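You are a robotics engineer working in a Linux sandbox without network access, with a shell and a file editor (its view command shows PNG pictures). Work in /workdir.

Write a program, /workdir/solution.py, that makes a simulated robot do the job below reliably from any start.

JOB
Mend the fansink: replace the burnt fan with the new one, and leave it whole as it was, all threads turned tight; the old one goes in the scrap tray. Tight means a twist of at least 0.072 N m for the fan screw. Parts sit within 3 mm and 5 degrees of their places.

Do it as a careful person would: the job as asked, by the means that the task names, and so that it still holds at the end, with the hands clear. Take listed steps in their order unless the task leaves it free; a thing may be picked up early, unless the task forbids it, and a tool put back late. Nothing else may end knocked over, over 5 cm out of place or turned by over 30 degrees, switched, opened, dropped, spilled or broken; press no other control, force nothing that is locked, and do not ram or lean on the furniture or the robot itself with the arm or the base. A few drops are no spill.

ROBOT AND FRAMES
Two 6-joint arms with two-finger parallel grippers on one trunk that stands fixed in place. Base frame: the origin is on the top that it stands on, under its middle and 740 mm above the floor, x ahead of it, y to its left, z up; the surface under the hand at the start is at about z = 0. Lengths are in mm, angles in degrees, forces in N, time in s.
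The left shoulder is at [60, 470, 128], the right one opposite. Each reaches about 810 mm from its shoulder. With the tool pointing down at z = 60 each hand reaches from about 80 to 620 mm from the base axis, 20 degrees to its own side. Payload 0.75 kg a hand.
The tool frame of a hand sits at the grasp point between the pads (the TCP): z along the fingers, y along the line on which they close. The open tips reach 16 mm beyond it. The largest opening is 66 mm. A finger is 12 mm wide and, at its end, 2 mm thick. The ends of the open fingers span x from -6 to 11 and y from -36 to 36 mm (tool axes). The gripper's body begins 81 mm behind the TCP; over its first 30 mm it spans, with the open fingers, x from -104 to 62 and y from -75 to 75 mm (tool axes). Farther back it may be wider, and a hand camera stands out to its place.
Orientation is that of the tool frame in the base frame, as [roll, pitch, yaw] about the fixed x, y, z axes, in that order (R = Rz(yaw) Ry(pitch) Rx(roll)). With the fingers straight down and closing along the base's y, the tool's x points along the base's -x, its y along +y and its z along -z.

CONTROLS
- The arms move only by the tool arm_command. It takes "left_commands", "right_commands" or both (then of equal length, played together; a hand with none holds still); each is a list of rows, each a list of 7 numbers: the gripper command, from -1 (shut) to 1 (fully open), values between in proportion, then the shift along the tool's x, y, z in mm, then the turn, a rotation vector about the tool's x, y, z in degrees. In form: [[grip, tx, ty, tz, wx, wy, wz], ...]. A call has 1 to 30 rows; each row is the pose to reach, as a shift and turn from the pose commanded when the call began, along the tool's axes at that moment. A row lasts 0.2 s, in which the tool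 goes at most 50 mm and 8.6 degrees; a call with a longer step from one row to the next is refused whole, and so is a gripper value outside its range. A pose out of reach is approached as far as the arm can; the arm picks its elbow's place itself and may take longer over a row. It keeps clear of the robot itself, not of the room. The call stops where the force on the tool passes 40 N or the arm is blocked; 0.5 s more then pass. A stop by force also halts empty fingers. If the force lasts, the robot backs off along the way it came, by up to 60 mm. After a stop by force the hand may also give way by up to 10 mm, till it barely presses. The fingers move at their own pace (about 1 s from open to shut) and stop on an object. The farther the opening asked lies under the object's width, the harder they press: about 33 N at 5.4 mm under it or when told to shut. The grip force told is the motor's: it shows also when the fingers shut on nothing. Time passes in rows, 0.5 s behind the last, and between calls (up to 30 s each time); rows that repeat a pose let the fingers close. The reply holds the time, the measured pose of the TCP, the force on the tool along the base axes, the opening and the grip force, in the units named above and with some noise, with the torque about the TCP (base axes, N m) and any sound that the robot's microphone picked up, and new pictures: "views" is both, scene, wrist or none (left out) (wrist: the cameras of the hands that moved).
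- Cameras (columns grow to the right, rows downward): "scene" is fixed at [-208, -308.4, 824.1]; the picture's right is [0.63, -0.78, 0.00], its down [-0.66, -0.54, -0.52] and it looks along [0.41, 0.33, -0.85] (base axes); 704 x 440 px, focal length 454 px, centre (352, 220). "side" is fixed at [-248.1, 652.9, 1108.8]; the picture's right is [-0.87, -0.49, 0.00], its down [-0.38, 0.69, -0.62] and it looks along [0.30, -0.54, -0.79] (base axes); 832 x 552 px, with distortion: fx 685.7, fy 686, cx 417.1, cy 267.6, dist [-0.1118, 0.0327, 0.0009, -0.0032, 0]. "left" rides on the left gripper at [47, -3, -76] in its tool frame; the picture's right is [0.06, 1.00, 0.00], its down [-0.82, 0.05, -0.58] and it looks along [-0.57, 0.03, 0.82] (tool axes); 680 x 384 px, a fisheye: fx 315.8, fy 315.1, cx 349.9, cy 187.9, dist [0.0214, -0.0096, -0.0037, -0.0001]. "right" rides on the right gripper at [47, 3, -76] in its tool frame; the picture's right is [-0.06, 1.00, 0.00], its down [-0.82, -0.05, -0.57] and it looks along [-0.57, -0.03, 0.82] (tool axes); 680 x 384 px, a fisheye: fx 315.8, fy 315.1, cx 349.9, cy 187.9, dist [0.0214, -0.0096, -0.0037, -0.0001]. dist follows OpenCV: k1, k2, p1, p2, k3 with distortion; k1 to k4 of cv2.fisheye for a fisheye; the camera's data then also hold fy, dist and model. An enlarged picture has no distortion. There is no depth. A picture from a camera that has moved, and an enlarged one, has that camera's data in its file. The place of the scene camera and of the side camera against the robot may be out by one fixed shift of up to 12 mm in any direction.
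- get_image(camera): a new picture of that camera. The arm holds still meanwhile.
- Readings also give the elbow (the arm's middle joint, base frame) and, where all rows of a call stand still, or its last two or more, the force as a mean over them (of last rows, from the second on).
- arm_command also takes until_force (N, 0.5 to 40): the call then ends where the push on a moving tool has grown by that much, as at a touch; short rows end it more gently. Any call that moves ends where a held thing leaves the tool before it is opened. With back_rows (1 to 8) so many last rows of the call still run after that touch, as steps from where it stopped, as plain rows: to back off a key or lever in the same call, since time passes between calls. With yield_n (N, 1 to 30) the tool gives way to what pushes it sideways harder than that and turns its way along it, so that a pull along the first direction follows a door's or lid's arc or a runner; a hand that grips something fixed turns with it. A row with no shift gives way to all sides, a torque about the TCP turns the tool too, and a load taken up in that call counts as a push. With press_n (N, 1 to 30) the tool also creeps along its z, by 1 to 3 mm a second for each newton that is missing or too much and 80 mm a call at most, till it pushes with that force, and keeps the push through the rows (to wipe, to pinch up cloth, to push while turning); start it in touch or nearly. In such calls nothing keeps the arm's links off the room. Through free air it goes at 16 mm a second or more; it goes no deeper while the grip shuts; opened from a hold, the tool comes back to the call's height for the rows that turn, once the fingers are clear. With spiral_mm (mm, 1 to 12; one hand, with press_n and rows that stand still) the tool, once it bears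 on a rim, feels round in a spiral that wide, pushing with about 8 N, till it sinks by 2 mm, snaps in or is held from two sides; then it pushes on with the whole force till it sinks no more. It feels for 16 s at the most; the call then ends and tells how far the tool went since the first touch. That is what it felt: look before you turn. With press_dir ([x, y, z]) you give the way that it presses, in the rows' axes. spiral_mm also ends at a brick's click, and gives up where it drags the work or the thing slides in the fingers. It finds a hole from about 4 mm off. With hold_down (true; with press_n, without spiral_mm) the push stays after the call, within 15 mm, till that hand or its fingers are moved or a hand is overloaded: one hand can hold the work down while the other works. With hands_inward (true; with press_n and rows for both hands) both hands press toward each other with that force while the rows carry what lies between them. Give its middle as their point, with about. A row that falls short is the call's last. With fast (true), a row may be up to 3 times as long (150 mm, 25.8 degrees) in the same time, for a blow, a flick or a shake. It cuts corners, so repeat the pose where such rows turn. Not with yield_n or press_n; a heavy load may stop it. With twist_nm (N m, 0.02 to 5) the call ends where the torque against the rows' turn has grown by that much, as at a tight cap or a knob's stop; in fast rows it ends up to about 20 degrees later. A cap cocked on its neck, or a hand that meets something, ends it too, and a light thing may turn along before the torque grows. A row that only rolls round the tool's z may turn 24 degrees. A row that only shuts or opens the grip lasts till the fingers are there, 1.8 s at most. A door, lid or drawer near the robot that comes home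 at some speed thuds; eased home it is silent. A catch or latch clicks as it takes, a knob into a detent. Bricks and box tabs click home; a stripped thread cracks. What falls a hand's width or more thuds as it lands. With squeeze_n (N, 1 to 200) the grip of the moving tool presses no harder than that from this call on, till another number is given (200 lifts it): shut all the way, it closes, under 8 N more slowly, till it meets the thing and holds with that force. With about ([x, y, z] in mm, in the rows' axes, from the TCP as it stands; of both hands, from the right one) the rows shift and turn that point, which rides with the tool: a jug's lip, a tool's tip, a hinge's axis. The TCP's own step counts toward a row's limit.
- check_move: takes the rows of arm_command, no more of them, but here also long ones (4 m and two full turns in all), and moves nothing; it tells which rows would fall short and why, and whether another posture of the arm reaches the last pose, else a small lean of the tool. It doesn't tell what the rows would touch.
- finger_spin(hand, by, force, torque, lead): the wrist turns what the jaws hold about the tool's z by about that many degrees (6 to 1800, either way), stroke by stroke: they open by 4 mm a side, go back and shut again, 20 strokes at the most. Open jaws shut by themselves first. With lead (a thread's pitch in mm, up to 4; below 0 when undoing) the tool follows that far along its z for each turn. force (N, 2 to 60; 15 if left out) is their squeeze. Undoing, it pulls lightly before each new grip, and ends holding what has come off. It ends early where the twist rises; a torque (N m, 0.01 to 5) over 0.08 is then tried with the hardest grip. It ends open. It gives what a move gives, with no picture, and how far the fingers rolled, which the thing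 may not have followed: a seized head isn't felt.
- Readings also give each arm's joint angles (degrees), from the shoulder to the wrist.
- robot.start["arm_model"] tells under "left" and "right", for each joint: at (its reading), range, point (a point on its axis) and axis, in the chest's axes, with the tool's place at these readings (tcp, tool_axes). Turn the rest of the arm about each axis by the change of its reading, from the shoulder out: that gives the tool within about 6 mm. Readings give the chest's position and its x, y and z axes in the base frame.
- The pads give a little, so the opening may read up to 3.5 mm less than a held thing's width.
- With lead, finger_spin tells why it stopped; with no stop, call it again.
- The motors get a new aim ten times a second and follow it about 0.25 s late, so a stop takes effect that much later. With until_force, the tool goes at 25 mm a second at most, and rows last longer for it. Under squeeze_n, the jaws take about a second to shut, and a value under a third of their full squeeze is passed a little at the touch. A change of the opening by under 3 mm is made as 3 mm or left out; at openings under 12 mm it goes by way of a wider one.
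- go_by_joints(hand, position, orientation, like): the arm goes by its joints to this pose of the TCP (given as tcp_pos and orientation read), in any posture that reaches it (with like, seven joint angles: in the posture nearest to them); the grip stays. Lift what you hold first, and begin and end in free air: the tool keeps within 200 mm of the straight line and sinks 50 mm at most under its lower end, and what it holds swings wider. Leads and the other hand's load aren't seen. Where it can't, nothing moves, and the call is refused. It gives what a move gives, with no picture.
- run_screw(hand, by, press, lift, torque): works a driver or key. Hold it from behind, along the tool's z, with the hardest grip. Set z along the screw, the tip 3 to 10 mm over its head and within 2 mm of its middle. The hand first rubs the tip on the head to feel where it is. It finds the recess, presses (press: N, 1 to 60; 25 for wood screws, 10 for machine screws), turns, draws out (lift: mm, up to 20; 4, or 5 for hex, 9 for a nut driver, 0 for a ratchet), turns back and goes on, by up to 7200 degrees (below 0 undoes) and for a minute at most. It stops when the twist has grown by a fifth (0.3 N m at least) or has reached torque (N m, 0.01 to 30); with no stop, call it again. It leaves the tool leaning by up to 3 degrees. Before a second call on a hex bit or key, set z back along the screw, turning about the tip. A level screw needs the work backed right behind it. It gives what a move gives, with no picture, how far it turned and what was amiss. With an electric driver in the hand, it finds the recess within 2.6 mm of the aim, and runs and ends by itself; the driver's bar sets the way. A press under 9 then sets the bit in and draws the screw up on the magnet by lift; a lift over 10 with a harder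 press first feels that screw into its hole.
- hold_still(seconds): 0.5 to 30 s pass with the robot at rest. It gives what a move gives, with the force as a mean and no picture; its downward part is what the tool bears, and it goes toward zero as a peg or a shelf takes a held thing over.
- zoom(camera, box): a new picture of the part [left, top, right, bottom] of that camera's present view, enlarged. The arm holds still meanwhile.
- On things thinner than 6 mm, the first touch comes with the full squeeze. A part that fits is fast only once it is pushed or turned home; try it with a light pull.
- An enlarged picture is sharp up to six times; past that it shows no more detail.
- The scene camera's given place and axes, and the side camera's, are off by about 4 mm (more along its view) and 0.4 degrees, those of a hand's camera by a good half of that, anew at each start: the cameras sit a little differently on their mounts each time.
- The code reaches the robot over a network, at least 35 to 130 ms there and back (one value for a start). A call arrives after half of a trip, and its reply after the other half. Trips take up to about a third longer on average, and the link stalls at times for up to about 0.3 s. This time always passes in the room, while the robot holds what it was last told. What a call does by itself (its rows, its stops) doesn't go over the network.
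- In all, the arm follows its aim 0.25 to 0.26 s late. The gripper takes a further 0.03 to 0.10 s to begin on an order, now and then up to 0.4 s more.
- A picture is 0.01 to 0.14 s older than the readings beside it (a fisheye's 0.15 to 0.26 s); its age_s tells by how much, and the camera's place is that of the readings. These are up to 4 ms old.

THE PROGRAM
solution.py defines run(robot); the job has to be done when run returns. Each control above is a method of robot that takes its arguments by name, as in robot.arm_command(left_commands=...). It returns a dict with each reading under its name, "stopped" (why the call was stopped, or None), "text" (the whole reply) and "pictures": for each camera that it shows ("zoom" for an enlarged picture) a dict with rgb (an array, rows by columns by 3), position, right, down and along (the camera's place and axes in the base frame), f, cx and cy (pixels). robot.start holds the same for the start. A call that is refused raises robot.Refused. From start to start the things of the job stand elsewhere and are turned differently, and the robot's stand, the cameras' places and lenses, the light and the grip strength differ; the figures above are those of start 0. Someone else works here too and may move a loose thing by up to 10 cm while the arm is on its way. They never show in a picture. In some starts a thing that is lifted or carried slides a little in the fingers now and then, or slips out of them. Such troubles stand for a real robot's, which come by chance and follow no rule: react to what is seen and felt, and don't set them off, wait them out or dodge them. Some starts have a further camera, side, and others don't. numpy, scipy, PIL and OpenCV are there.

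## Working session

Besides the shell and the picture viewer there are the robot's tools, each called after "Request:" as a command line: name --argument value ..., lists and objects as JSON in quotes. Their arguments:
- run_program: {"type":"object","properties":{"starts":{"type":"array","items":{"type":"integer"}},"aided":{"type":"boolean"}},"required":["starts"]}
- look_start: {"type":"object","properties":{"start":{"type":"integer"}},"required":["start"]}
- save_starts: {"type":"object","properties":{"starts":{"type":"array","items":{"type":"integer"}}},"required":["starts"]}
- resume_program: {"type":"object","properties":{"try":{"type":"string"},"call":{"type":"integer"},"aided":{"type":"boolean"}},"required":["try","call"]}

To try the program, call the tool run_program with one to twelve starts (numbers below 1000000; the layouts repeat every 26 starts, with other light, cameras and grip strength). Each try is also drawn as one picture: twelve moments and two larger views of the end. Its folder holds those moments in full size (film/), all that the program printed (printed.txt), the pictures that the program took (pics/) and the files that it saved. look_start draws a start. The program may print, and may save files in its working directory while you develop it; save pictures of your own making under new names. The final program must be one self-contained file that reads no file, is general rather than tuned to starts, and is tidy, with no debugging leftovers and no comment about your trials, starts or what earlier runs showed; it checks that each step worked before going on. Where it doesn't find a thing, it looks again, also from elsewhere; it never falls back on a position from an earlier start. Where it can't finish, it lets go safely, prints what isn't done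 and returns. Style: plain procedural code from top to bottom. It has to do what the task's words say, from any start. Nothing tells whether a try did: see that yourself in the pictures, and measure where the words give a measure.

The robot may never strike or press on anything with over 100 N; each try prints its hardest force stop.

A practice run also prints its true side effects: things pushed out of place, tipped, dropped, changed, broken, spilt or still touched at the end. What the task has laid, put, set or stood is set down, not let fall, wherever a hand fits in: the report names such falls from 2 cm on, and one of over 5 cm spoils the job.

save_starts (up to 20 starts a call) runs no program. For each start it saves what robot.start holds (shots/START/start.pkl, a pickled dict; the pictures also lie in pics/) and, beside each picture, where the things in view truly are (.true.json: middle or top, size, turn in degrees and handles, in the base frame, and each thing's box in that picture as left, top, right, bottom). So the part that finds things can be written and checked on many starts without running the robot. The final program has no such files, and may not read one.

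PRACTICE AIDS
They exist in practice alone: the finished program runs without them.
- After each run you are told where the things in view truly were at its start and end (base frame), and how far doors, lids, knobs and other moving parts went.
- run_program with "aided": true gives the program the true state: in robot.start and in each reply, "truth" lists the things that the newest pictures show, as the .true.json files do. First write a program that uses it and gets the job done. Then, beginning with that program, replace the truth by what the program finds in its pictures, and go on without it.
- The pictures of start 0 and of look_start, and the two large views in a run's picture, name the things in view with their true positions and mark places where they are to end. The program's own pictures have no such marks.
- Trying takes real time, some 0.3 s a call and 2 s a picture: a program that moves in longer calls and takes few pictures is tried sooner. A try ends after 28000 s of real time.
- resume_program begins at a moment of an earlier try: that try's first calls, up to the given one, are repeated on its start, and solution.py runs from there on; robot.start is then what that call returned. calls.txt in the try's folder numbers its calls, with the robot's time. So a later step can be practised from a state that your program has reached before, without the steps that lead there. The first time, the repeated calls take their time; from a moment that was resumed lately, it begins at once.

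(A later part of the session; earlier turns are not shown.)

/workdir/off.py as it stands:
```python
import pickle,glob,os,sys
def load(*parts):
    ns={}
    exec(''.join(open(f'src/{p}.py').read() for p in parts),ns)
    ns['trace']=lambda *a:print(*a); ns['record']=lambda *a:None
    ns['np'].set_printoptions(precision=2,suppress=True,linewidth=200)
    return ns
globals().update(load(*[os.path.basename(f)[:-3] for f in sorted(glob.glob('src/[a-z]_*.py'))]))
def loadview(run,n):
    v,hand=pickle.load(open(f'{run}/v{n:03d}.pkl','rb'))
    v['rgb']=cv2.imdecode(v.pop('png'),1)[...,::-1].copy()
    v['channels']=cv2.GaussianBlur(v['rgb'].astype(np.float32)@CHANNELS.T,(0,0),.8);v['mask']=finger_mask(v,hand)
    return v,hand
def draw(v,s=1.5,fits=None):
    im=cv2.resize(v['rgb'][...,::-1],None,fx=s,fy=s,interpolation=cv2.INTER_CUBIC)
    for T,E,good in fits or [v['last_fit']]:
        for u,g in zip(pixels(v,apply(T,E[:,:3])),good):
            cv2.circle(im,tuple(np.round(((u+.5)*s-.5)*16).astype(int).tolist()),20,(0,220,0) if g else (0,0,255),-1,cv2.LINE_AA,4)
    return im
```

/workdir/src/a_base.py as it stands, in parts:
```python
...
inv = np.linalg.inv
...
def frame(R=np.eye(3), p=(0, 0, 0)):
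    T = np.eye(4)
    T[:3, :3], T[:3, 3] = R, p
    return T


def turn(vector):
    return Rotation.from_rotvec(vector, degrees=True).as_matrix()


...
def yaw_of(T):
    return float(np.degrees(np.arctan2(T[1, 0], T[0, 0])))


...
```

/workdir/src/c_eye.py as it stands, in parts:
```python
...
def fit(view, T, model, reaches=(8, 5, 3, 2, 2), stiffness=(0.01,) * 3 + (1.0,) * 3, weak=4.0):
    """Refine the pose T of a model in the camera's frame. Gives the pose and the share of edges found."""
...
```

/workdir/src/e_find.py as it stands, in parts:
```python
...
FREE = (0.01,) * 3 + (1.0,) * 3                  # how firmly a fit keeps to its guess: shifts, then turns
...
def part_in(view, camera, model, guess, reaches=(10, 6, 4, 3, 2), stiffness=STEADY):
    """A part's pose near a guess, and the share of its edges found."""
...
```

```bash
cd /workdir; cat src/f_screws.py; grep -E '^(held|aim|driver|standing|driven|hole|in hole|down hole)' runs/050*/log.txt | cut -c1-260 | head -90
```

```text
# ---------------------------------------------------------------- turning screws with the fingers

FACINGS = (100.0, 267.0)               # between these the hand's bulk stays clear of the trunk
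AROUND_HEAD = 16.0
SHORT_STROKE = 32.0


def screwed_corners(view, camera, guard):
    """The two corners of the guard in which screw heads show."""
    bright = []
    for corner in CORNERS:
        x, y, z = apply(guard, (*corner, GUARD_HEIGHT + HEAD_HEIGHT))
        flat, seen = from_above(view, camera, z, (x, y), 2.5, 0.25)[:2]
        bright.append(np.median(flat[..., GREY]) if seen.mean() > 0.8 else np.nan)
    trace("corners", np.array(bright))
    return CORNERS[:2] if np.nanmean(bright[:2]) > np.nanmean(bright[2:]) else CORNERS[2:]


def new_screw(jig, corner, out):
    """One screw: its corner, where its hole's rim is, and how far out it stands (mm)."""
    return {"jig": jig, "corner": corner, "out": out,
            "rim": apply(jig, (*corner, GUARD_TOP)), "home": FACINGS[int(corner[1] > 0)]}


def sight_screw(hand, screw, steady):
    view, jig = look(hand), screw["jig"]
    if locate(hand, jig, view, steady):
        place = jig @ upright(0, 0, FAN_TOP)
        guard, share = part_in(view, eye(hand, view), guard_edges, place, (8, 5, 3, 2, 2), SEATED)
        trace("guard", share, (inv(jig) @ guard)[:3, 3], rotvec(inv(jig) @ guard))
        if share > 0.45:
            screw["rim"] = apply(guard, (*screw["corner"], GUARD_HEIGHT))
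            return True
    return False


def grip_point(screw):
    return screw["rim"] + [0, 0, 1.0 + 0.5 * screw["out"]]


def reach_screw(hand, screw):
    """Bring the open fingers down round the head."""
    for _ in range(3):
        rise(hand, GUARD_TOP + 14, step=4)
        roll(hand, AROUND_HEAD)
        move(hand, pointing_down(screw["rim"] + [0, 0, 14], screw["home"]), step=12)
        if not sight_screw(hand, screw, steady=False):
            continue
        if settle(hand, pointing_down(screw["rim"] + [0, 0, 10], screw["home"]), across=0.9, height=1.5) \
                and settle(hand, pointing_down(grip_point(screw), screw["home"]), across=0.7, pace=2.5):
            return
    raise Trouble("the fingers do not get round a screw's head")


def centre_on_screw(hand, screw):
    """Keep the open fingers round the head. Tells whether they are."""
    miss = grip_point(screw) - tip_of(hand)
    if norm(miss[:2]) < 1.0 and abs(miss[2]) < 0.8:
        return True
    goal = pointing_down(grip_point(screw), facing_of(hand))
    return norm(miss[:2]) < 3.5 and settle(hand, goal, across=0.7, angle=1.2)


def stroke(hand, screw, by):
    """Grip the head and turn it, clockwise if by > 0; ends open. Tells whether the head stayed in the grip."""
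    home = screw["home"]
    away = home + (abs(by) if home == FACINGS[0] else -abs(by))
    start, end = (away, home) if (away > home) == (by > 0) else (home, away)
    if start != home:
        roll(hand, AROUND_HEAD, facing_of(hand) - start)
    held = centre_on_screw(hand, screw) and not roll(hand, 0, facing_of(hand) - end) and 6 < hand["width"] < 10
    trace("stroke", by, held, "miss", grip_point(screw) - tip_of(hand), "w", hand["width"], DEV["last"].get(hand["name"] + "_gripper_force"), truths("fan screw"))
    screw["out"] = float(np.clip(screw["out"] - by / 360 / THREAD_TURNS * THREAD_DEPTH, 0, THREAD_DEPTH))
    if held:
        roll(hand, AROUND_HEAD, facing_of(hand) - home)
    else:
        reach_screw(hand, screw)
    return held


def see_head(hand, screw):
    """A close look at the head: the pattern of its recess, and how far out it stands."""
    view = dict(look(hand, CLOSE_BOX), mask=None)
    camera, guess = eye(hand, view), screw["rim"] + [0, 0, HEAD_HEIGHT + THREAD_DEPTH / 2]
    at = camera[:3, 3] - guess
    edges = head_edges(at)
    edges[:, :2] = at[:2] + (edges[:, :2] - at[:2]) * at[2] / (at[2] - edges[:, 2:3])
    x, y, _ = sweep(view, camera, edges, guess[2], guess, 4, [0], 0.1, 1, 1.0)[0]
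    T, share = fit(view, inv(camera) @ upright(x, y, guess[2]), head_edges, (6, 4, 3, 2, 2), UNTURNED, 2.0)
    if share < 0.5:
        raise Trouble("no screw's head shows between the fingers")
    x, y, z = (camera @ T)[:3, 3]
    flat, _, X, Y = from_above(view, camera, z, (x, y), 4.5, 0.1)
    detail = cv2.GaussianBlur(flat[..., GREY], (0, 0), 1.2) - cv2.GaussianBlur(flat[..., GREY], (0, 0), 6)
    recess = detail[np.hypot(X - X.mean(), Y - Y.mean()) < 2.35]
    recess = recess - recess.mean()
    out = z - HEAD_HEIGHT - screw["rim"][2]
    trace("head out", float(out), "believed", screw["out"], share, np.array([x, y]) - screw["rim"][:2])
    screw["rim"] = np.array([x, y, screw["rim"][2]])
    return recess / norm(recess), out


def head_follows(hand, screw, by, recess):
    """A short stroke. Gives whether the head turned with it (None if the grip was lost) and its new pattern."""
    held = stroke(hand, screw, by)
    after = see_head(hand, screw)[0]
    trace("alike", float(after @ recess))
    return (after @ recess < 0.65 if held else None), after


def long_strokes(hand, screw, by, count_lost):
    count = int(np.ceil(abs(by) / (FACINGS[1] - FACINGS[0])))
    done = 0
    for _ in range(count + 6):
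        done += stroke(hand, screw, by / count) or count_lost
        if done == count:
            return
    raise Trouble("the fingers keep losing a screw's head")


def stands_out(hand, screw):
    sight_screw(hand, screw, steady=True)
    return see_head(hand, screw)[1]


def undo(hand, screw):
    reach_screw(hand, screw)
    recess = see_head(hand, screw)[0]
    for _ in range(10):
        turned, recess = head_follows(hand, screw, -SHORT_STROKE, recess)
        if turned:
            break
        screw["out"] = 0.0
    else:
        raise Trouble("a screw does not come loose")
    for turns in (THREAD_TURNS + 0.6, 2, 2):
        long_strokes(hand, screw, -360 * turns, False)
        if stands_out(hand, screw) > THREAD_DEPTH - 0.3:
            rise(hand, GUARD_TOP + 20, step=5)
            return
    raise Trouble("a screw does not come out of its thread")


def run_in(hand, screw):
    """Run the screw in, then go on in short strokes until the fingers slide round its head."""
    reach_screw(hand, screw)
    for _ in range(3):
        long_strokes(hand, screw, 360 * THREAD_TURNS - 40, True)
        screw["out"] = float(np.clip(stands_out(hand, screw), 0, THREAD_DEPTH))
        if screw["out"] < THREAD_DEPTH - 0.7:
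            break
    else:
        raise Trouble("a screw does not find its thread")
    recess, slides = see_head(hand, screw)[0], 0
    for _ in range(45):
        turned, recess = head_follows(hand, screw, SHORT_STROKE, recess)
        slides = slides if turned is None else 0 if turned else slides + 1
        if slides == 2:
            seated = stands_out(hand, screw) < THREAD_DEPTH / 2
            rise(hand, GUARD_TOP + 20, step=5)
            if seated:
                return
            raise Trouble("a screw jams before its head is down")
    raise Trouble("a screw does not come to its seat")
driver 0.92 (array([ -13.95, -237.13,    3.92]), array([ 1.16, -0.21, -0.24]))
standing 0.95 [ -14.16 -236.63    3.94] [ 1.25 -0.14 -0.38]
standing 0.79 [ -14.35 -236.74    4.33] [ 1.26 -0.1  -0.58]
held driver 0.75 [-0.13 -0.15 93.23] [ 0.  0. -1.] -149.98
held driver 0.67 [-0.08 -0.18 93.31] [ 0.  0. -1.] -149.94
aim 0.79 [ 3.67 -1.38 -6.36]
held driver 0.69 [-0.06 -0.2  93.3 ] [ 0.  0. -1.] -149.91
aim 0.81 [-0.14 -0.38  0.79]
held driver 0.73 [-0.4   0.05 93.06] [ 0.01 -0.   -1.  ] -149.93
driven False 130.12 130.12 [ 0.43 -0.72 -2.47] [('screw', 86, 25, 54, 126, 0), ('screw', 134, -25, 54, 120, 0)]
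held driver 0.7 [-0.37  0.09 93.05] [ 0.01 -0.   -1.  ] -150.01
aim 0.77 [ -2.     0.68 -14.21]
held driver 0.7 [-0.29 -0.04 93.26] [ 0. -0. -1.] -149.93
aim 0.8 [-0.14  0.42  0.48]
held driver 0.72 [-0.59  0.82 92.99] [ 0.01 -0.01 -1.  ] -150.03
driven False 131.64 131.54 [ 0.29 -0.59 -3.61] [('screw', 86, 25, 54, 126, 0), ('screw', 134, -25, 54, 108, 0)]
held driver 0.66 [-0.34  0.86 93.19] [ 0.   -0.01 -1.  ] -150.11
aim 0.79 [ -1.38  -0.14 -13.91]
held driver 0.66 [-0.31  0.76 93.2 ] [ 0.   -0.01 -1.  ] -150.07
aim 0.83 [-0.32  0.09  0.77]
held driver 0.72 [-0.24  0.86 93.05] [ 0.   -0.01 -1.  ] -150.01
driven False 130.43 130.43 [ 0.32 -1.26 -2.83] [('screw', 85, 24, 54, 127, 0), ('screw', 134, -25, 54, 107, 0)]
held driver 0.68 [-0.15  0.81 93.25] [ 0.   -0.01 -1.  ] -150.11
aim 0.81 [ -1.49   0.66 -12.49]
held driver 0.66 [-0.2   0.79 93.15] [ 0.   -0.01 -1.  ] -150.06
aim 0.84 [-0.01  0.66  0.33]
held driver 0.71 [-0.15  0.72 93.2 ] [ 0.   -0.01 -1.  ] -150.03
driven False 130.42 130.42 [ 0.2  -0.51 -2.7 ] [('screw', 86, 24, 54, 127, 0), ('screw', 134, -25, 54, 107, 0)]
held driver 0.71 [-0.17  0.7  93.13] [ 0.   -0.01 -1.  ] -150.03
held driver 0.71 [-0.21  0.68 93.17] [ 0.   -0.01 -1.  ] -150.04
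hole 1.0 [-0.65  0.68 -0.  ]
held driver 0.74 [-0.17  0.69 93.21] [ 0.   -0.01 -1.  ] -150.05
held driver 0.75 [-0.31 -0.09 96.98] [ 0.  0. -1.] -150.01
in hole [  0.35  -0.51 -12.32] [-0.12  0.39  4.24]
down hole [  0.07   0.01 -26.08] [0.  1.  4.9]
standing 0.94 [ -14.61 -236.38    3.77] [ 0.54  1.86 -0.37]
driver 0.92 (array([ -14.68, -236.3 ,    3.81]), array([ 0.59,  1.81, -0.23]))
standing 0.97 [ -14.96 -236.36    3.83] [ 0.57  1.92 -0.37]
standing 0.79 [ -14.92 -236.94    4.1 ] [ 0.52  1.97 -0.45]
held driver 0.75 [-1.01  0.08 92.46] [ 0. -0. -1.] -149.49
held driver 0.75 [-0.87 -0.   92.56] [ 0. -0. -1.] -149.5
aim 0.83 [-1.08 -0.19 -7.35]
held driver 0.76 [-0.91  0.04 92.45] [ 0. -0. -1.] -149.51
aim 0.82 [0.87 0.15 0.77]
held driver 0.73 [-1.55  0.07 92.35] [ 0.01 -0.   -1.  ] -149.7
driven True 218.39 214.8 [ 0.62 -0.06 -3.69] [('screw', 86, 25, 54, 126, 0), ('screw', 134, -25, 54, 99, 0)]
held driver 0.75 [-1.55  0.01 92.41] [ 0.01 -0.   -1.  ] -149.72
aim 0.65 [ -0.77  -1.36 -14.31]
held driver 0.7 [-1.51  0.02 92.54] [ 0.01 -0.   -1.  ] -149.79
aim 0.61 [-0.2   0.39 -1.49]
held driver 0.73 [-2.07  0.5  92.38] [ 0.02 -0.01 -1.  ] -149.78
driven False 160.75 160.55 [ 0.15 -1.   -2.21] [('screw', 85, 24, 54, 115, 0), ('screw', 134, -25, 54, 99, 0)]
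held driver 0.7 [-0.99  0.01 94.42] [ 0. -0. -1.] -149.78
aim 0.62 [ -2.05   0.24 -14.88]
held driver 0.54 [-1.69  0.15 90.22] [ 0.03 -0.   -1.  ] -149.91
aim 0.62 [ 0.36 -0.48 -5.23]
held driver 0.62 [-2.16  0.16 87.34] [ 0.05  0.   -1.  ] -149.92
aim 0.72 [-0.25 -0.79 -2.91]
held driver 0.6 [-2.82  0.06 87.44] [ 0.06  0.   -1.  ] -149.86
aim 0.76 [-0.36 -0.75 -0.9 ]
held driver 0.59 [-6.14 -0.17 92.91] [ 0.07  0.   -1.  ] -150.11
driven True 225.01 221.72 [ 0.58 -0.21 -3.6 ] [('screw', 85, 24, 54, 105, 0), ('screw', 134, -25, 54, 99, 0)]
held driver 0.61 [-6.22 -0.1  92.92] [ 0.07  0.   -1.  ] -150.27
held driver 0.7 [-6.16 -0.16 92.91] [ 0.07  0.   -1.  ] -150.29
hole 1.0 [-0.85 -0.32 -0.  ]
held driver 0.71 [-6.15 -0.17 92.91] [ 0.07  0.   -1.  ] -150.28
held driver 0.73 [-6.17 -0.17 92.9 ] [ 0.07  0.   -1.  ] -150.26
in hole [ 0.08  0.09 -7.87] [0.16 2.22 2.97]
down hole [  0.3    0.17 -26.43] [0.3 0.3 3.9]
standing 0.95 [ -14.57 -236.76    3.85] [-1.12 -0.08  0.35]
```

```bash
cd /workdir; ls runs | tail -20; cat runs/048*/printed.txt | cut -c1-220 | head -60; cat runs/049*/printed.txt | cut -c1-220 | head -70
```

```text
037_start61
039_start63
039_start64
039_start65
039_start66
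039_start67
039_start70
039_start71
039_start72
039_start73
041_start67
042_start67
043_start51
044_start51
045_start51
046_start51
047_start51
048_start61
049_start61
050_start51
[(86.0, 131.0), (134.0, 131.0)]
True
down None facing 225.2 tip [-0.11 -0.58 -0.26] [-0.34 -2.22 -2.53] 0.0
press None facing 225.2 tip [ 0.1  -0.45 -2.06] [0.77 2.62 4.15] 0.03
turn 0.10 stopped in row 22 (right hand): the  facing 155.6 tip [ 0.06 -0.08 -3.76] [0.7 0.8 0.5] 0.0
    [(86.0, 131.0), (134.0, 128.0)] [ 0.39  1.03 92.84]
False
down None facing 265.1 tip [0.22 1.91 1.26] [0.75 9.22 3.9 ] 0.02
press None facing 265.0 tip [ 0.22  0.3  -2.97] [0.36 9.77 6.42] -0.01
turn 0.06 stopped in row 6 (right hand): the t facing 247.4 tip [-0.26 -0.81 -4.08] [ 0.  -5.1 -2.2] 0.01
    [(85.0, 130.0), (134.0, 128.0)] [ 0.38  0.81 92.86]
press None facing 247.4 tip [-0.28 -0.75 -4.09] [0.28 6.91 9.01] 0.03
turn 0.08 stopped in row 3 (right hand): the t facing 245.5 tip [-0.28 -0.68 -4.09] [-0.4 -5.6 -3.3] 0.01
    [(85.0, 127.0), (134.0, 128.0)] [ 0.37  0.79 92.87]
press None facing 245.5 tip [-0.12 -0.74 -4.11] [-0.21 -5.1   5.05] -0.02
turn 0.10 stopped in row 3 (right hand): the t facing 242.0 tip [-0.18 -0.74 -4.1 ] [-0.1 -4.3 -2.6] 0.0
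    [(85.0, 124.0), (134.0, 128.0)] [ 0.4   0.75 92.84]
press None facing 242.0 tip [-0.26 -0.89 -4.07] [0.75 4.7  9.19] -0.02
turn 0.12 stopped in row 4 (right hand): the t facing 238.0 tip [-0.11 -0.86 -4.08] [-1.1 -6.4 -4. ] -0.01
    [(85.0, 120.0), (134.0, 128.0)] [ 0.37  0.73 92.83]
press None facing 238.0 tip [ 0.01 -0.61 -4.07] [ 0.47 11.21 13.61] -0.01
turn 0.15 stopped in row 4 (right hand): the t facing 234.6 tip [-0.12 -0.73 -4.07] [-0.1 -5.6 -2.9] 0.0
    [(85.0, 116.0), (134.0, 128.0)] [ 0.39  0.68 92.83]
press None facing 234.6 tip [ 0.   -0.88 -4.07] [ 0.63 10.64 12.12] -0.03
turn 0.20 stopped in row 4 (right hand): the t facing 230.7 tip [-0.05 -0.8  -4.07] [-0.2 -5.1 -2.8] 0.01
    [(85.0, 112.0), (134.0, 128.0)] [ 0.41  0.68 92.82]
[(86.0, 131.0), (134.0, 131.0)]
True
down None [] facing 224.8 tip [ 0.49 -0.2  -0.96] [-1.19 -5.64 -0.17] -0.05
press None [] facing 224.9 tip [ 0.07  0.08 -3.06] [-1.05 -2.11  7.47] -0.02
turn 0.12 stopped in row 21 (r [] facing 156.8 tip [-0.03 -0.13 -3.95] [0.4 0.8 0.2] -0.01
    [(86.0, 131.0), (134.0, 130.0)] [-0.74  0.08 93.62]
press None [] facing 156.9 tip [-0.21 -0.39 -3.88] [-0.62 -3.51  3.99] -0.05
turn 0.10 stopped in row 3 (ri [] facing 154.6 tip [-0.33 -0.4  -3.88] [-0.1  2.3 -0.5] 0.0
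    [(86.0, 131.0), (134.0, 126.0)] [-0.75  0.09 93.6 ]
True
down None [] facing 264.9 tip [-0.6   0.52  0.36] [0.01 3.39 4.1 ] -0.05
press None [] facing 264.8 tip [-0.1  -0.08 -2.96] [-0.56 -6.91  4.76] -0.01
turn 0.12 stopped in row 8 (ri [] facing 244.9 tip [-0.24 -0.13 -3.97] [-0.4 -5.2 -2.3] -0.01
    [(86.0, 127.0), (134.0, 126.0)] [-1.36  0.05 93.6 ]
press None [] facing 244.9 tip [ 0.04  0.42 -4.05] [ 0.35  8.67 11.15] 0.02
turn 0.10 stopped in row 3 (ri [] facing 241.9 tip [-0.04  0.44 -3.95] [ 0.2 -4.3 -3.7] -0.03
    [(86.0, 124.0), (134.0, 126.0)] [-1.43  0.1  93.46]
press None [] facing 241.9 tip [-0.05  0.53 -3.91] [ 0.18  3.26 10.02] 0.04
turn 0.20 stopped in row 4 (ri [] facing 235.7 tip [ 0.1   0.33 -3.82] [-0.4 -4.8 -3. ] -0.01
    [(86.0, 118.0), (134.0, 126.0)] [-1.43  0.09 93.53]
press None [] facing 235.7 tip [ 0.11  0.42 -4.  ] [-0.02  0.21  6.91] 0.01
turn 0.25 stopped in row 4 (ri [] facing 227.4 tip [ 0.03  0.41 -3.89] [-0.8 -6.2 -4.3] -0.01
    [(86.0, 111.0), (134.0, 126.0)] [-1.43  0.01 93.55]
press None [] facing 227.5 tip [ 0.19  0.48 -4.  ] [ 0.56 10.43 12.5 ] -0.01
turn 0.30 stopped in row 4 (ri [] facing 219.1 tip [ 0.28  0.04 -4.11] [-0.4 -5.9 -3.5] 0.0
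    [(86.0, 103.0), (134.0, 126.0)] [-1.48  0.04 93.56]
press None [] facing 219.1 tip [ 0.29  0.11 -4.22] [0.24 5.25 7.49] 0.0
turn 0.35 stopped in row 4 (ri [] facing 212.1 tip [ 0.01 -0.03 -4.22] [ 0.  -5.8 -3.8] 0.04
    [(86.0, 96.0), (134.0, 126.0)] [-1.62  0.   93.57]
press None [] facing 212.1 tip [ 0.15  0.01 -4.23] [ 0.11  9.23 11.29] 0.01
turn 0.40 stopped in row 4 (ri [] facing 204.6 tip [-0.18 -0.   -4.13] [ 0.5 -5.9 -3.4] -0.02
    [(86.0, 89.0), (134.0, 126.0)] [-1.95 -0.17 93.45]
press None [] facing 204.6 tip [ 0.12 -0.06 -4.01] [0.05 5.5  9.89] 0.0
turn 0.50 stopped in row 6 (ri [] facing 192.5 tip [-0.53 -0.52 -4.11] [-0.3  0.3 -0.2] 0.02
    [(86.0, 78.0), (134.0, 126.0)] [-2.86 -0.1  93.33]
press None [] facing 192.5 tip [ 0.31 -0.3  -3.98] [ 0.44 11.88 13.33] 0.03
turn 0.60 stopped in row 27 (r [] facing 101.0 tip [-1.26 -4.87 -7.16] [ 0.2 -4.8 -2. ] 0.01
Traceback (most recent call last):
  File "solution.py", line 1623, in run
    see_driver(hand, driver)
    ~~~~~~~~~~^^^^^^^^^^^^^^
  File "solution.py", line 1305, in see_driver
    raise Trouble("the screwdriver slipped out of the fingers")
<run_path>.Trouble: the screwdriver slipped out of the fingers
```

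```bash
cd /workdir; cat src/e_find.py | sed -n 1,110p; sed -n 1,60p runs/050*/calls.txt | cut -c1-200 | tail -5; tail -150 runs/050*/calls.txt | cut -c1-160 | head -30
```

```text
# ---------------------------------------------------------------- finding things

FREE = (0.01,) * 3 + (1.0,) * 3                  # how firmly a fit keeps to its guess: shifts, then turns
STEADY = (0.01,) * 3 + (400.0, 400.0, 1.0)
SEATED = (0.01, 0.01, 100.0, 1000.0, 1000.0, 1.0)
HANGING = (0.01,) * 3 + (3.0, 3.0, 1.0)
TUMBLING = (0.01,) * 3 + (0.1,) * 3
UNTURNED = (0.01,) * 3 + (10000.0,) * 3
FIXED = (10000.0,) * 6
# How a fan can lie on the bench, on the heat sink or against it: its tilt and the height of its middle.
TUMBLES = ((0, 12.5), (0, 50.5), (20, 22), (20, 60), (40, 29), (40, 67), (60, 38), (90, 30), (180, 12.5))


def blobs(view, camera, z, test, least, cell=2.0):
    """Patches on the plane at height z whose colour passes a test: (x, y, area), the largest first."""
    flat, seen, X, Y = from_above(view, camera, z, camera[:2, 3], 420, cell)
    mask = cv2.morphologyEx((test(flat) & seen).astype(np.uint8), cv2.MORPH_CLOSE, np.ones((5, 5), np.uint8))
    found = []
    for contour in cv2.findContours(mask, cv2.RETR_EXTERNAL, cv2.CHAIN_APPROX_SIMPLE)[0]:
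        moments = cv2.moments(cv2.convexHull(contour))
        if moments["m00"] * cell ** 2 > least:
            found.append((X[0, 0] + cell * moments["m01"] / moments["m00"],
                          Y[0, 0] + cell * moments["m10"] / moments["m00"], moments["m00"] * cell ** 2))
    return sorted(found, key=lambda blob: -blob[2])


def is_yellow(flat):
    return (flat[..., YELLOW] > 0.17 * flat[..., GREY] + 8) & (flat[..., RED] < flat[..., YELLOW])


def is_red(flat):
    return (flat[..., RED] > 0.12 * flat[..., GREY] + 8) & (flat[..., RED] > 1.25 * flat[..., YELLOW])


def tray_is_at(view, camera, tray):
    """Whether what shows of the tray is red, and what shows around it is not."""
    flat, seen, X, Y = from_above(view, camera, TRAY_RIM, tray[:2, 3], 130, 2.0)
    x, y = np.abs(apply(inv(tray), np.dstack([X, Y, 0 * X]))[..., :2]).transpose(2, 0, 1)
    beyond, red = np.maximum(x - 88, y - 64), is_red(flat)
    inside, outside = seen & (beyond < -10), seen & (beyond > 10) & (beyond < 30)
    trace("tray is at", inside.sum(), outside.sum(), float(red[inside].mean()), float(red[outside].mean()))
    return inside.sum() > 500 and red[inside].mean() > 0.95 and red[outside].sum() <= 0.25 * outside.sum()


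def hide_box(view, T, low, high):
    """Leave out of a view what a box, at the pose T in the camera's frame, covers."""
    corners = np.array(np.meshgrid(*zip(low, high))).reshape(3, -1).T
    hull = cv2.convexHull(np.round(pixels(view, apply(T, corners))).astype(np.int32))
    return dict(view, mask=cv2.fillConvexPoly(view["mask"].copy(), hull, 1))


def part_in(view, camera, model, guess, reaches=(10, 6, 4, 3, 2), stiffness=STEADY):
    """A part's pose near a guess, and the share of its edges found."""
    first = fit(view, inv(camera) @ guess, model, reaches, stiffness)
    beside = [fit(view, first[0] @ frame(p=shift), model, (5, 3, 2, 2), stiffness)
              for shift in ((2.3, 0, 0), (-2.3, 0, 0), (0, 2.3, 0), (0, -2.3, 0)) if first[1] < 0.75]
    T, share = max([first] + beside, key=lambda f: f[1])
    return camera @ T, share


def part_near(view, camera, model, z, centre, span, period=90):
    """A part that lies flat with its underside at z, looked for around a place."""
    edges, far = model(ABOVE), camera[2, 3] - z > 260
    places = sweep(view, camera, edges, z + edges[:, 2].max(), centre, span, np.arange(0, period, 4.0),
                   1.5 if span > 60 else 1.0)
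    return max((part_in(view, camera, model, upright(x, y, z, yaw), (4, 3, 2, 2) if far else (10, 6, 4, 3, 2))
                for x, y, yaw in places), key=lambda f: f[1])


def plate_near(view, camera, centre, span, yaws):
    """The jig's plate in the camera's frame, looked for around a place."""
    edges = outline(56.05, 72.1, 0, 0, ABOVE, YELLOW, 1)
    reaches = (6, 4, 3, 2) if norm(camera[:3, 3] - [*centre, 0]) > 260 else (20, 14, 9, 6, 4, 3, 2)
    fits = [fit(view, inv(camera) @ upright(x, y, 0, yaw), plate_edges, reaches)
            for x, y, yaw in sweep(view, camera, edges, 7, centre, span, yaws, cell=1.5)]
    return max(fits, key=lambda f: f[1])


def locate(hand, jig, view, steady=False):
    """Correct the hand's pose by the jig's plate in a view; steady keeps the tilt. Tells whether it could."""
    camera = eye(hand, view)
    T, share = max((fit(view, inv(camera) @ jig, plate_edges, reaches, STEADY if steady else FREE)
                    for reaches in ((8, 5, 3, 2, 2), (20, 12, 8, 5, 3, 2, 2))), key=lambda f: f[1])
    if share < 0.8 and not steady:
        T, share = plate_near(view, camera, jig[:2, 3], 35, yaw_of(jig) + np.arange(-10, 11, 2.0))
    true_tool = jig @ inv(T) @ inv(hand["mount"])
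    trace("locate", share, gap(true_tool, tool(hand, view["q"])), "tip in jig", apply(inv(jig) @ true_tool, TIP))
    if share > 0.68:
        anchor(hand, view["q"], true_tool, learn=not steady)
    return share > 0.68


def over_jig(hand, jig, height, x=0.0, y=0.0):
    """Go over the jig and take the hand's bearings from it. Gives the view."""
    for aside, higher in ((0, 0), (0, 25), (20, 50)):
        travel(hand, pointing_down(apply(jig, (x - aside, y, height + higher)), 180))
        view = look(hand)
        if hand["width"] > 60:
            calibrate_mount(hand, view)
        if locate(hand, jig, view):
            return view
    raise Trouble("the jig cannot be made out")


def lookouts(hand):
    """Poses high over the hand's side of the bench and over its middle."""
    side = 1 if hand["name"] == "left" else -1
    return [pointing_down((x, side * y, 300), 180) for x, y in ((120, 220), (60, 280), (130, 90), (170, 300))]
56 78.0 s arm_command
57 78.8 s arm_command
58 79.6 s arm_command
59 80.4 s arm_command
60 81.2 s arm_command
705 851.9 s arm_command
706 852.7 s arm_command
707 853.5 s arm_command
708 854.4 s arm_command
709 855.1 s arm_command
710 855.9 s arm_command
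711 856.7 s arm_command
712 857.5 s arm_command
713 858.3 s arm_command
714 860.3 s arm_command
715 864.3 s arm_command
716 865.4 s hold_still
717 865.5 s zoom
718 866.5 s arm_command
719 867.3 s arm_command
720 868.1 s arm_command
721 868.9 s arm_command
722 869.6 s arm_command
723 870.4 s arm_command
724 871.2 s arm_command
725 872.0 s arm_command
726 873.1 s hold_still
727 873.2 s zoom
728 874.1 s arm_command
729 874.9 s arm_command
730 876.1 s arm_command
731 878.1 s arm_command
732 879.2 s arm_command
733 880.5 s arm_command
734 881.6 s hold_still
```

```bash
cd /workdir; grep -nE '^(look|held driver)' runs/050*/log.txt | cut -c1-150 | awk 'NR>0' | paste - - | cut -c1-250 | tail -45; ls t8*.py; cat t83.py; cat lib0.py | head -40
```

```text
2:look 1 t 661.5 right tip [105.67  -8.48 101.3 ] facing -179.83 w 65.6	7:look 2 t 667.0 right tip [ 119.03 -223.76  300.91] facing 179.75 w 65.6
9:look 3 t 670.1 right tip [  -4.29 -236.74  167.87] facing -149.86 w 65.6	12:look 4 t 672.7 right tip [ -14.43 -238.33  143.94] facing -150.32 w 65.6
15:look 5 t 675.8 right tip [ -14.28 -237.86   88.8 ] facing -150.67 w 65.6	27:look 6 t 682.0 right tip [ -14.4  -238.65   81.87] facing -150.43 w 27.0
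28:held driver 0.75 [-0.13 -0.15 93.23] [ 0.  0. -1.] -149.98	50:look 7 t 696.4 right tip [128.5  -28.64 161.99] facing -124.81 w 27.0
51:held driver 0.67 [-0.08 -0.18 93.31] [ 0.  0. -1.] -149.94	65:look 8 t 701.8 right tip [130.27 -29.96 154.52] facing -125.46 w 27.0
66:held driver 0.69 [-0.06 -0.2  93.3 ] [ 0.  0. -1.] -149.91	76:look 9 t 712.5 right tip [131.05 -31.39 148.58] facing 130.12 w 27.0
77:held driver 0.73 [-0.4   0.05 93.06] [ 0.01 -0.   -1.  ] -149.93	88:look 10 t 720.9 right tip [132.29 -31.73 169.42] facing -125.33 w 27.0
89:held driver 0.7 [-0.37  0.09 93.05] [ 0.01 -0.   -1.  ] -150.01	111:look 11 t 729.3 right tip [130.67 -31.1  154.51] facing -125.0 w 27.0
112:held driver 0.7 [-0.29 -0.04 93.26] [ 0. -0. -1.] -149.93	124:look 12 t 741.6 right tip [129.94 -31.02 147.37] facing 131.54 w 27.0
125:held driver 0.72 [-0.59  0.82 92.99] [ 0.01 -0.01 -1.  ] -150.03	138:look 13 t 751.0 right tip [131.83 -30.49 169.23] facing -125.4 w 27.0
139:held driver 0.66 [-0.34  0.86 93.19] [ 0.   -0.01 -1.  ] -150.11	155:look 14 t 757.2 right tip [130.56 -29.72 154.46] facing -124.96 w 27.0
156:held driver 0.66 [-0.31  0.76 93.2 ] [ 0.   -0.01 -1.  ] -150.07	168:look 15 t 769.1 right tip [129.83 -31.03 148.19] facing 130.43 w 27.0
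169:held driver 0.72 [-0.24  0.86 93.05] [ 0.   -0.01 -1.  ] -150.01	180:look 16 t 777.4 right tip [132.07 -32.09 167.85] facing -124.87 w 27.0
181:held driver 0.68 [-0.15  0.81 93.25] [ 0.   -0.01 -1.  ] -150.11	199:look 17 t 784.4 right tip [130.34 -30.74 154.51] facing -125.01 w 27.0
200:held driver 0.66 [-0.2   0.79 93.15] [ 0.   -0.01 -1.  ] -150.06	216:look 18 t 797.5 right tip [129.79 -30.36 148.47] facing 130.42 w 27.0
217:held driver 0.71 [-0.15  0.72 93.2 ] [ 0.   -0.01 -1.  ] -150.03	228:look 19 t 803.1 right tip [130.14 -32.15 189.45] facing 130.01 w 27.0
229:held driver 0.71 [-0.17  0.7  93.13] [ 0.   -0.01 -1.  ] -150.03	231:look 20 t 809.0 right tip [  -9.03 -231.84  122.84] facing -150.17 w 27.0
232:held driver 0.71 [-0.21  0.68 93.17] [ 0.   -0.01 -1.  ] -150.04	247:look 21 t 815.0 right tip [ -15.08 -236.89  111.37] facing -150.31 w 27.0
248:held driver 0.74 [-0.17  0.69 93.21] [ 0.   -0.01 -1.  ] -150.05	260:look 22 t 820.3 right tip [ -15.02 -236.67  100.3 ] facing -150.34 w 27.0
261:held driver 0.75 [-0.31 -0.09 96.98] [ 0.  0. -1.] -150.01	277:look 23 t 829.3 right tip [ -15.27 -238.23  151.09] facing -150.36 w 65.9
281:look 24 t 833.7 right tip [ 121.1  -220.8   297.58] facing -180.0 w 65.9	283:look 25 t 836.8 right tip [  -4.49 -232.51  169.12] facing -150.25 w 65.9
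286:look 26 t 839.4 right tip [  -9.46 -237.25  145.83] facing -150.35 w 65.9	289:look 27 t 842.6 right tip [ -13.64 -238.42   86.19] facing -150.09 w 65.9
301:look 28 t 849.0 right tip [ -12.96 -237.97   81.04] facing -149.85 w 27.0	302:held driver 0.75 [-1.01  0.08 92.46] [ 0. -0. -1.] -149.49
326:look 29 t 864.3 right tip [131.82 -30.21 162.94] facing -125.18 w 27.0	327:held driver 0.75 [-0.87 -0.   92.56] [ 0. -0. -1.] -149.5
347:look 30 t 872.0 right tip [129.44 -31.9  153.74] facing -125.11 w 27.0	348:held driver 0.76 [-0.91  0.04 92.45] [ 0. -0. -1.] -149.51
360:look 31 t 880.5 right tip [130.05 -31.31 146.66] facing -145.2 w 27.0	361:held driver 0.73 [-1.55  0.07 92.35] [ 0.01 -0.   -1.  ] -149.7
372:look 32 t 887.4 right tip [ 82.53  18.94 169.36] facing -95.11 w 27.0	373:held driver 0.75 [-1.55  0.01 92.41] [ 0.01 -0.   -1.  ] -149.72
391:look 33 t 894.4 right tip [ 82.41  18.22 155.39] facing -94.87 w 27.0	392:held driver 0.7 [-1.51  0.02 92.54] [ 0.01 -0.   -1.  ] -149.79
406:look 34 t 908.0 right tip [ 80.4   19.17 148.14] facing 160.55 w 27.0	407:held driver 0.73 [-2.07  0.5  92.38] [ 0.02 -0.01 -1.  ] -149.78
420:look 35 t 917.0 right tip [ 83.4   17.72 171.59] facing -95.51 w 27.0	421:held driver 0.7 [-0.99  0.01 94.42] [ 0. -0. -1.] -149.78
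449:look 36 t 928.1 right tip [ 81.42  17.69 157.05] facing -94.81 w 27.0	450:held driver 0.54 [-1.69  0.15 90.22] [ 0.03 -0.   -1.  ] -149.91
462:look 37 t 932.8 right tip [ 82.33  18.74 152.58] facing -94.98 w 27.0	463:held driver 0.62 [-2.16  0.16 87.34] [ 0.05  0.   -1.  ] -149.92
479:look 38 t 939.0 right tip [ 82.59  19.61 150.29] facing -94.94 w 27.0	480:held driver 0.6 [-2.82  0.06 87.44] [ 0.06  0.   -1.  ] -149.86
502:look 39 t 952.8 right tip [ 78.77  18.72 147.4 ] facing -138.28 w 27.0	503:held driver 0.59 [-6.14 -0.17 92.91] [ 0.07  0.   -1.  ] -150.11
516:look 40 t 959.5 right tip [ 79.34  17.83 190.6 ] facing -138.16 w 27.0	517:held driver 0.61 [-6.22 -0.1  92.92] [ 0.07  0.   -1.  ] -150.27
519:look 41 t 965.4 right tip [ -10.12 -234.12  122.59] facing -149.71 w 27.0	520:held driver 0.7 [-6.16 -0.16 92.91] [ 0.07  0.   -1.  ] -150.29
547:look 42 t 976.3 right tip [ -15.43 -238.35  109.85] facing -149.74 w 27.0	548:held driver 0.71 [-6.15 -0.17 92.91] [ 0.07  0.   -1.  ] -150.28
558:look 43 t 980.7 right tip [ -15.67 -237.47  100.85] facing -149.88 w 27.0	559:held driver 0.73 [-6.17 -0.17 92.9 ] [ 0.07  0.   -1.  ] -150.26
577:look 44 t 990.9 right tip [ -16.04 -238.71  150.21] facing -149.58 w 65.9	580:look 45 t 994.9 right tip [107.11  -6.38 101.07] facing 179.83 w 65.9
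t8.py
t80.py
t81.py
t82.py
t83.py
from off import *
run='runs/046_start51'
h,jig,pose,start=pickle.load(open(run+'/s6.pkl','rb'))
N=max(int(f[-7:-4]) for f in glob.glob(run+'/v*.pkl'))
ims=[]
for n,m in ((N-5,N-4),(N-3,N-3),(N-2,N),(N-1,N)):
    v,hh=loadview(run,n)
    p,s=part_in(v,hh['mount'],driver_edges,pose,(20,14,9,6,4,3,2),FREE); print(n,round(s,2),p[:3,3],p[:3,2])
    v2,_=loadview(run,m); T=inv(hh['mount'])@p
    E=np.vstack([circle(0,0,0,.8,0,0,8),circle(0,0,6,2.9,0,0,24),circle(0,0,18,2.9,0,0,24),circle(0,0,64,13.4,0,0,80)])
    sc=1 if n!=m else 3
    im=draw(v2,sc,[(T,E,np.ones(len(E),bool))]); c=(pixels(v2,T[:3,3])*sc).astype(int); im=cv2.copyMakeBorder(im,300,300,300,300,0); ims.append(im[c[1]+150:c[1]+600,c[0]+50:c[0]+550])
cv2.imwrite('w/a.png',np.vstack([np.hstack(ims[:2]),np.hstack(ims[2:])]))
import numpy as np, cv2, pickle
from scipy.spatial.transform import Rotation as Rot
np.set_printoptions(precision=2,suppress=True,linewidth=160)
S={}
def rpy(o): return Rot.from_euler('xyz',o,degrees=True).as_matrix()
def rv(R): return Rot.from_matrix(R).as_rotvec(degrees=True)
def mat(v): return Rot.from_rotvec(v,degrees=True).as_matrix()
def down(yaw): return rpy([180,0,yaw])
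def note(r):
    for k,v in r.items():
        if k.startswith('left_') or k.startswith('right_') or k=='time': S[k]=v
    S['last']=r
    return r
def pose(h): return np.array(S[h+'_tcp_pos'],float), rpy(S[h+'_orientation'])
def init(robot):
    S['robot']=robot; note(robot.start); S['grip']={'left':1,'right':1}; S['log']=[]
def rows(h,dp,dR,grip=None,step=40,turn=7,hold=0):
    p,R=pose(h)
    t=R.T@np.array(dp,float); w=R.T@rv(dR)
    n=int(max(1,np.ceil(np.linalg.norm(t)/step),np.ceil(np.linalg.norm(w)/turn)))
    if grip is not None: S['grip'][h]=grip
    g=S['grip'][h]
    out=[[g,*(t*k/n),*(w*k/n)] for k in range(1,n+1)]
    return [list(map(float,r)) for r in out+[out[-1]]*hold]
def rel(h,dp,dR=np.eye(3),grip=None,step=40,turn=7,hold=0,**kw):
    r=note(S['robot'].arm_command(**{h+'_commands':rows(h,dp,dR,grip,step,turn,hold)},**kw))
    if r['stopped']: print('STOP',r['stopped'])
    return r
def go(h,P,Rt=None,**kw):
    p,R=pose(h)
    return rel(h,np.array(P,float)-p,np.eye(3) if Rt is None else Rt@R.T,**kw)
def show(h,tag=''):
    print(tag,h,'t',S['time'],S[h+'_tcp_pos'],S[h+'_orientation'],'F',S[h+'_contact_force'],'T',S[h+'_wrist_torque'],'w',S[h+'_gripper_width'],S[h+'_gripper_force'],'q',S[h+'_joint angles'])
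def snap(cam,box=None,tag=''):
    r=S['robot'].zoom(camera=cam,box=box) if box else S['robot'].get_image(camera=cam)
    c=r['pictures']['zoom' if box else cam]
    S['log'].append(dict(tag=tag,cam=cam,box=box,pic=c,state={k:v for k,v in S.items() if k.startswith('left_') or k.startswith('right_')}))
    return c
def dump(name): pickle.dump(S['log'],open(name,'wb'))
```

```bash
cd /workdir; cat off.py; cat > t84.py <<'EOF'
from off import *
import sys
run='runs/050_start51'
P={21:([-0.17,0.69,93.21],0),22:([-0.31,-0.09,96.98],0),34:([-2.07,0.5,92.38],.02),35:([-0.99,0.01,94.42],0),36:([-1.69,0.15,90.22],.03),37:([-2.16,0.16,87.34],.05),38:([-2.82,0.06,87.44],.06),39:([-6.14,-0.17,92.91],.07)}
ims=[]
for n in (21,22,35,37,38,39):
    v,hh=loadview(run,n)
    p,t=P[n]
    T0=frame(turn([0,-np.degrees(t),0])@np.diag([1,-1,-1.])@turn([0,0,150]),p)
    print(T0[:3,2],yaw_of(T0))
    pose,s=part_in(v,hh['mount'],driver_edges,T0,(3,2,2),FREE); print(n,s,pose[:3,3],pose[:3,2])
    T,sh=fit(v,inv(hh['mount'])@pose,driver_edges,(2,),FREE)
    im=draw(v,1,[v['last_fit']]); cv2.putText(im,str(n),(10,30),0,1,(0,255,255),2); ims.append(im)
cv2.imwrite('w/a.png',np.vstack([np.hstack(ims[k:k+2]) for k in (0,2,4)]))
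EOF
python3 t84.py
```

```text
import pickle,glob,os,sys
def load(*parts):
    ns={}
    exec(''.join(open(f'src/{p}.py').read() for p in parts),ns)
    ns['trace']=lambda *a:print(*a); ns['record']=lambda *a:None
    ns['np'].set_printoptions(precision=2,suppress=True,linewidth=200)
    return ns
globals().update(load(*[os.path.basename(f)[:-3] for f in sorted(glob.glob('src/[a-z]_*.py'))]))
def loadview(run,n):
    v,hand=pickle.load(open(f'{run}/v{n:03d}.pkl','rb'))
    v['rgb']=cv2.imdecode(v.pop('png'),1)[...,::-1].copy()
    v['channels']=cv2.GaussianBlur(v['rgb'].astype(np.float32)@CHANNELS.T,(0,0),.8);v['mask']=finger_mask(v,hand)
    return v,hand
def draw(v,s=1.5,fits=None):
    im=cv2.resize(v['rgb'][...,::-1],None,fx=s,fy=s,interpolation=cv2.INTER_CUBIC)
    for T,E,good in fits or [v['last_fit']]:
        for u,g in zip(pixels(v,apply(T,E[:,:3])),good):
            cv2.circle(im,tuple(np.round(((u+.5)*s-.5)*16).astype(int).tolist()),20,(0,220,0) if g else (0,0,255),-1,cv2.LINE_AA,4)
    return im
[ 0.  0. -1.] -150.0
21 0.7164179104477612 [-0.17  0.67 93.21] [ 0.   -0.01 -1.  ]
[ 0.  0. -1.] -150.0
22 0.7368421052631579 [-0.31 -0.11 96.98] [ 0.  0. -1.]
[ 0.  0. -1.] -150.0
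35 0.6714285714285714 [-0.9  -0.06 94.6 ] [ 0. -0. -1.]
[ 0.05  0.   -1.  ] -149.9689651238766
37 0.625 [-2.19  0.15 87.32] [ 0.05  0.   -1.  ]
[ 0.06  0.   -1.  ] -149.95529543115012
38 0.5652173913043478 [-2.95  0.37 87.79] [ 0.06 -0.   -1.  ]
[ 0.07  0.   -1.  ] -149.93912902346875
39 0.5909090909090909 [-6.18 -0.14 92.89] [ 0.07  0.   -1.  ]
```

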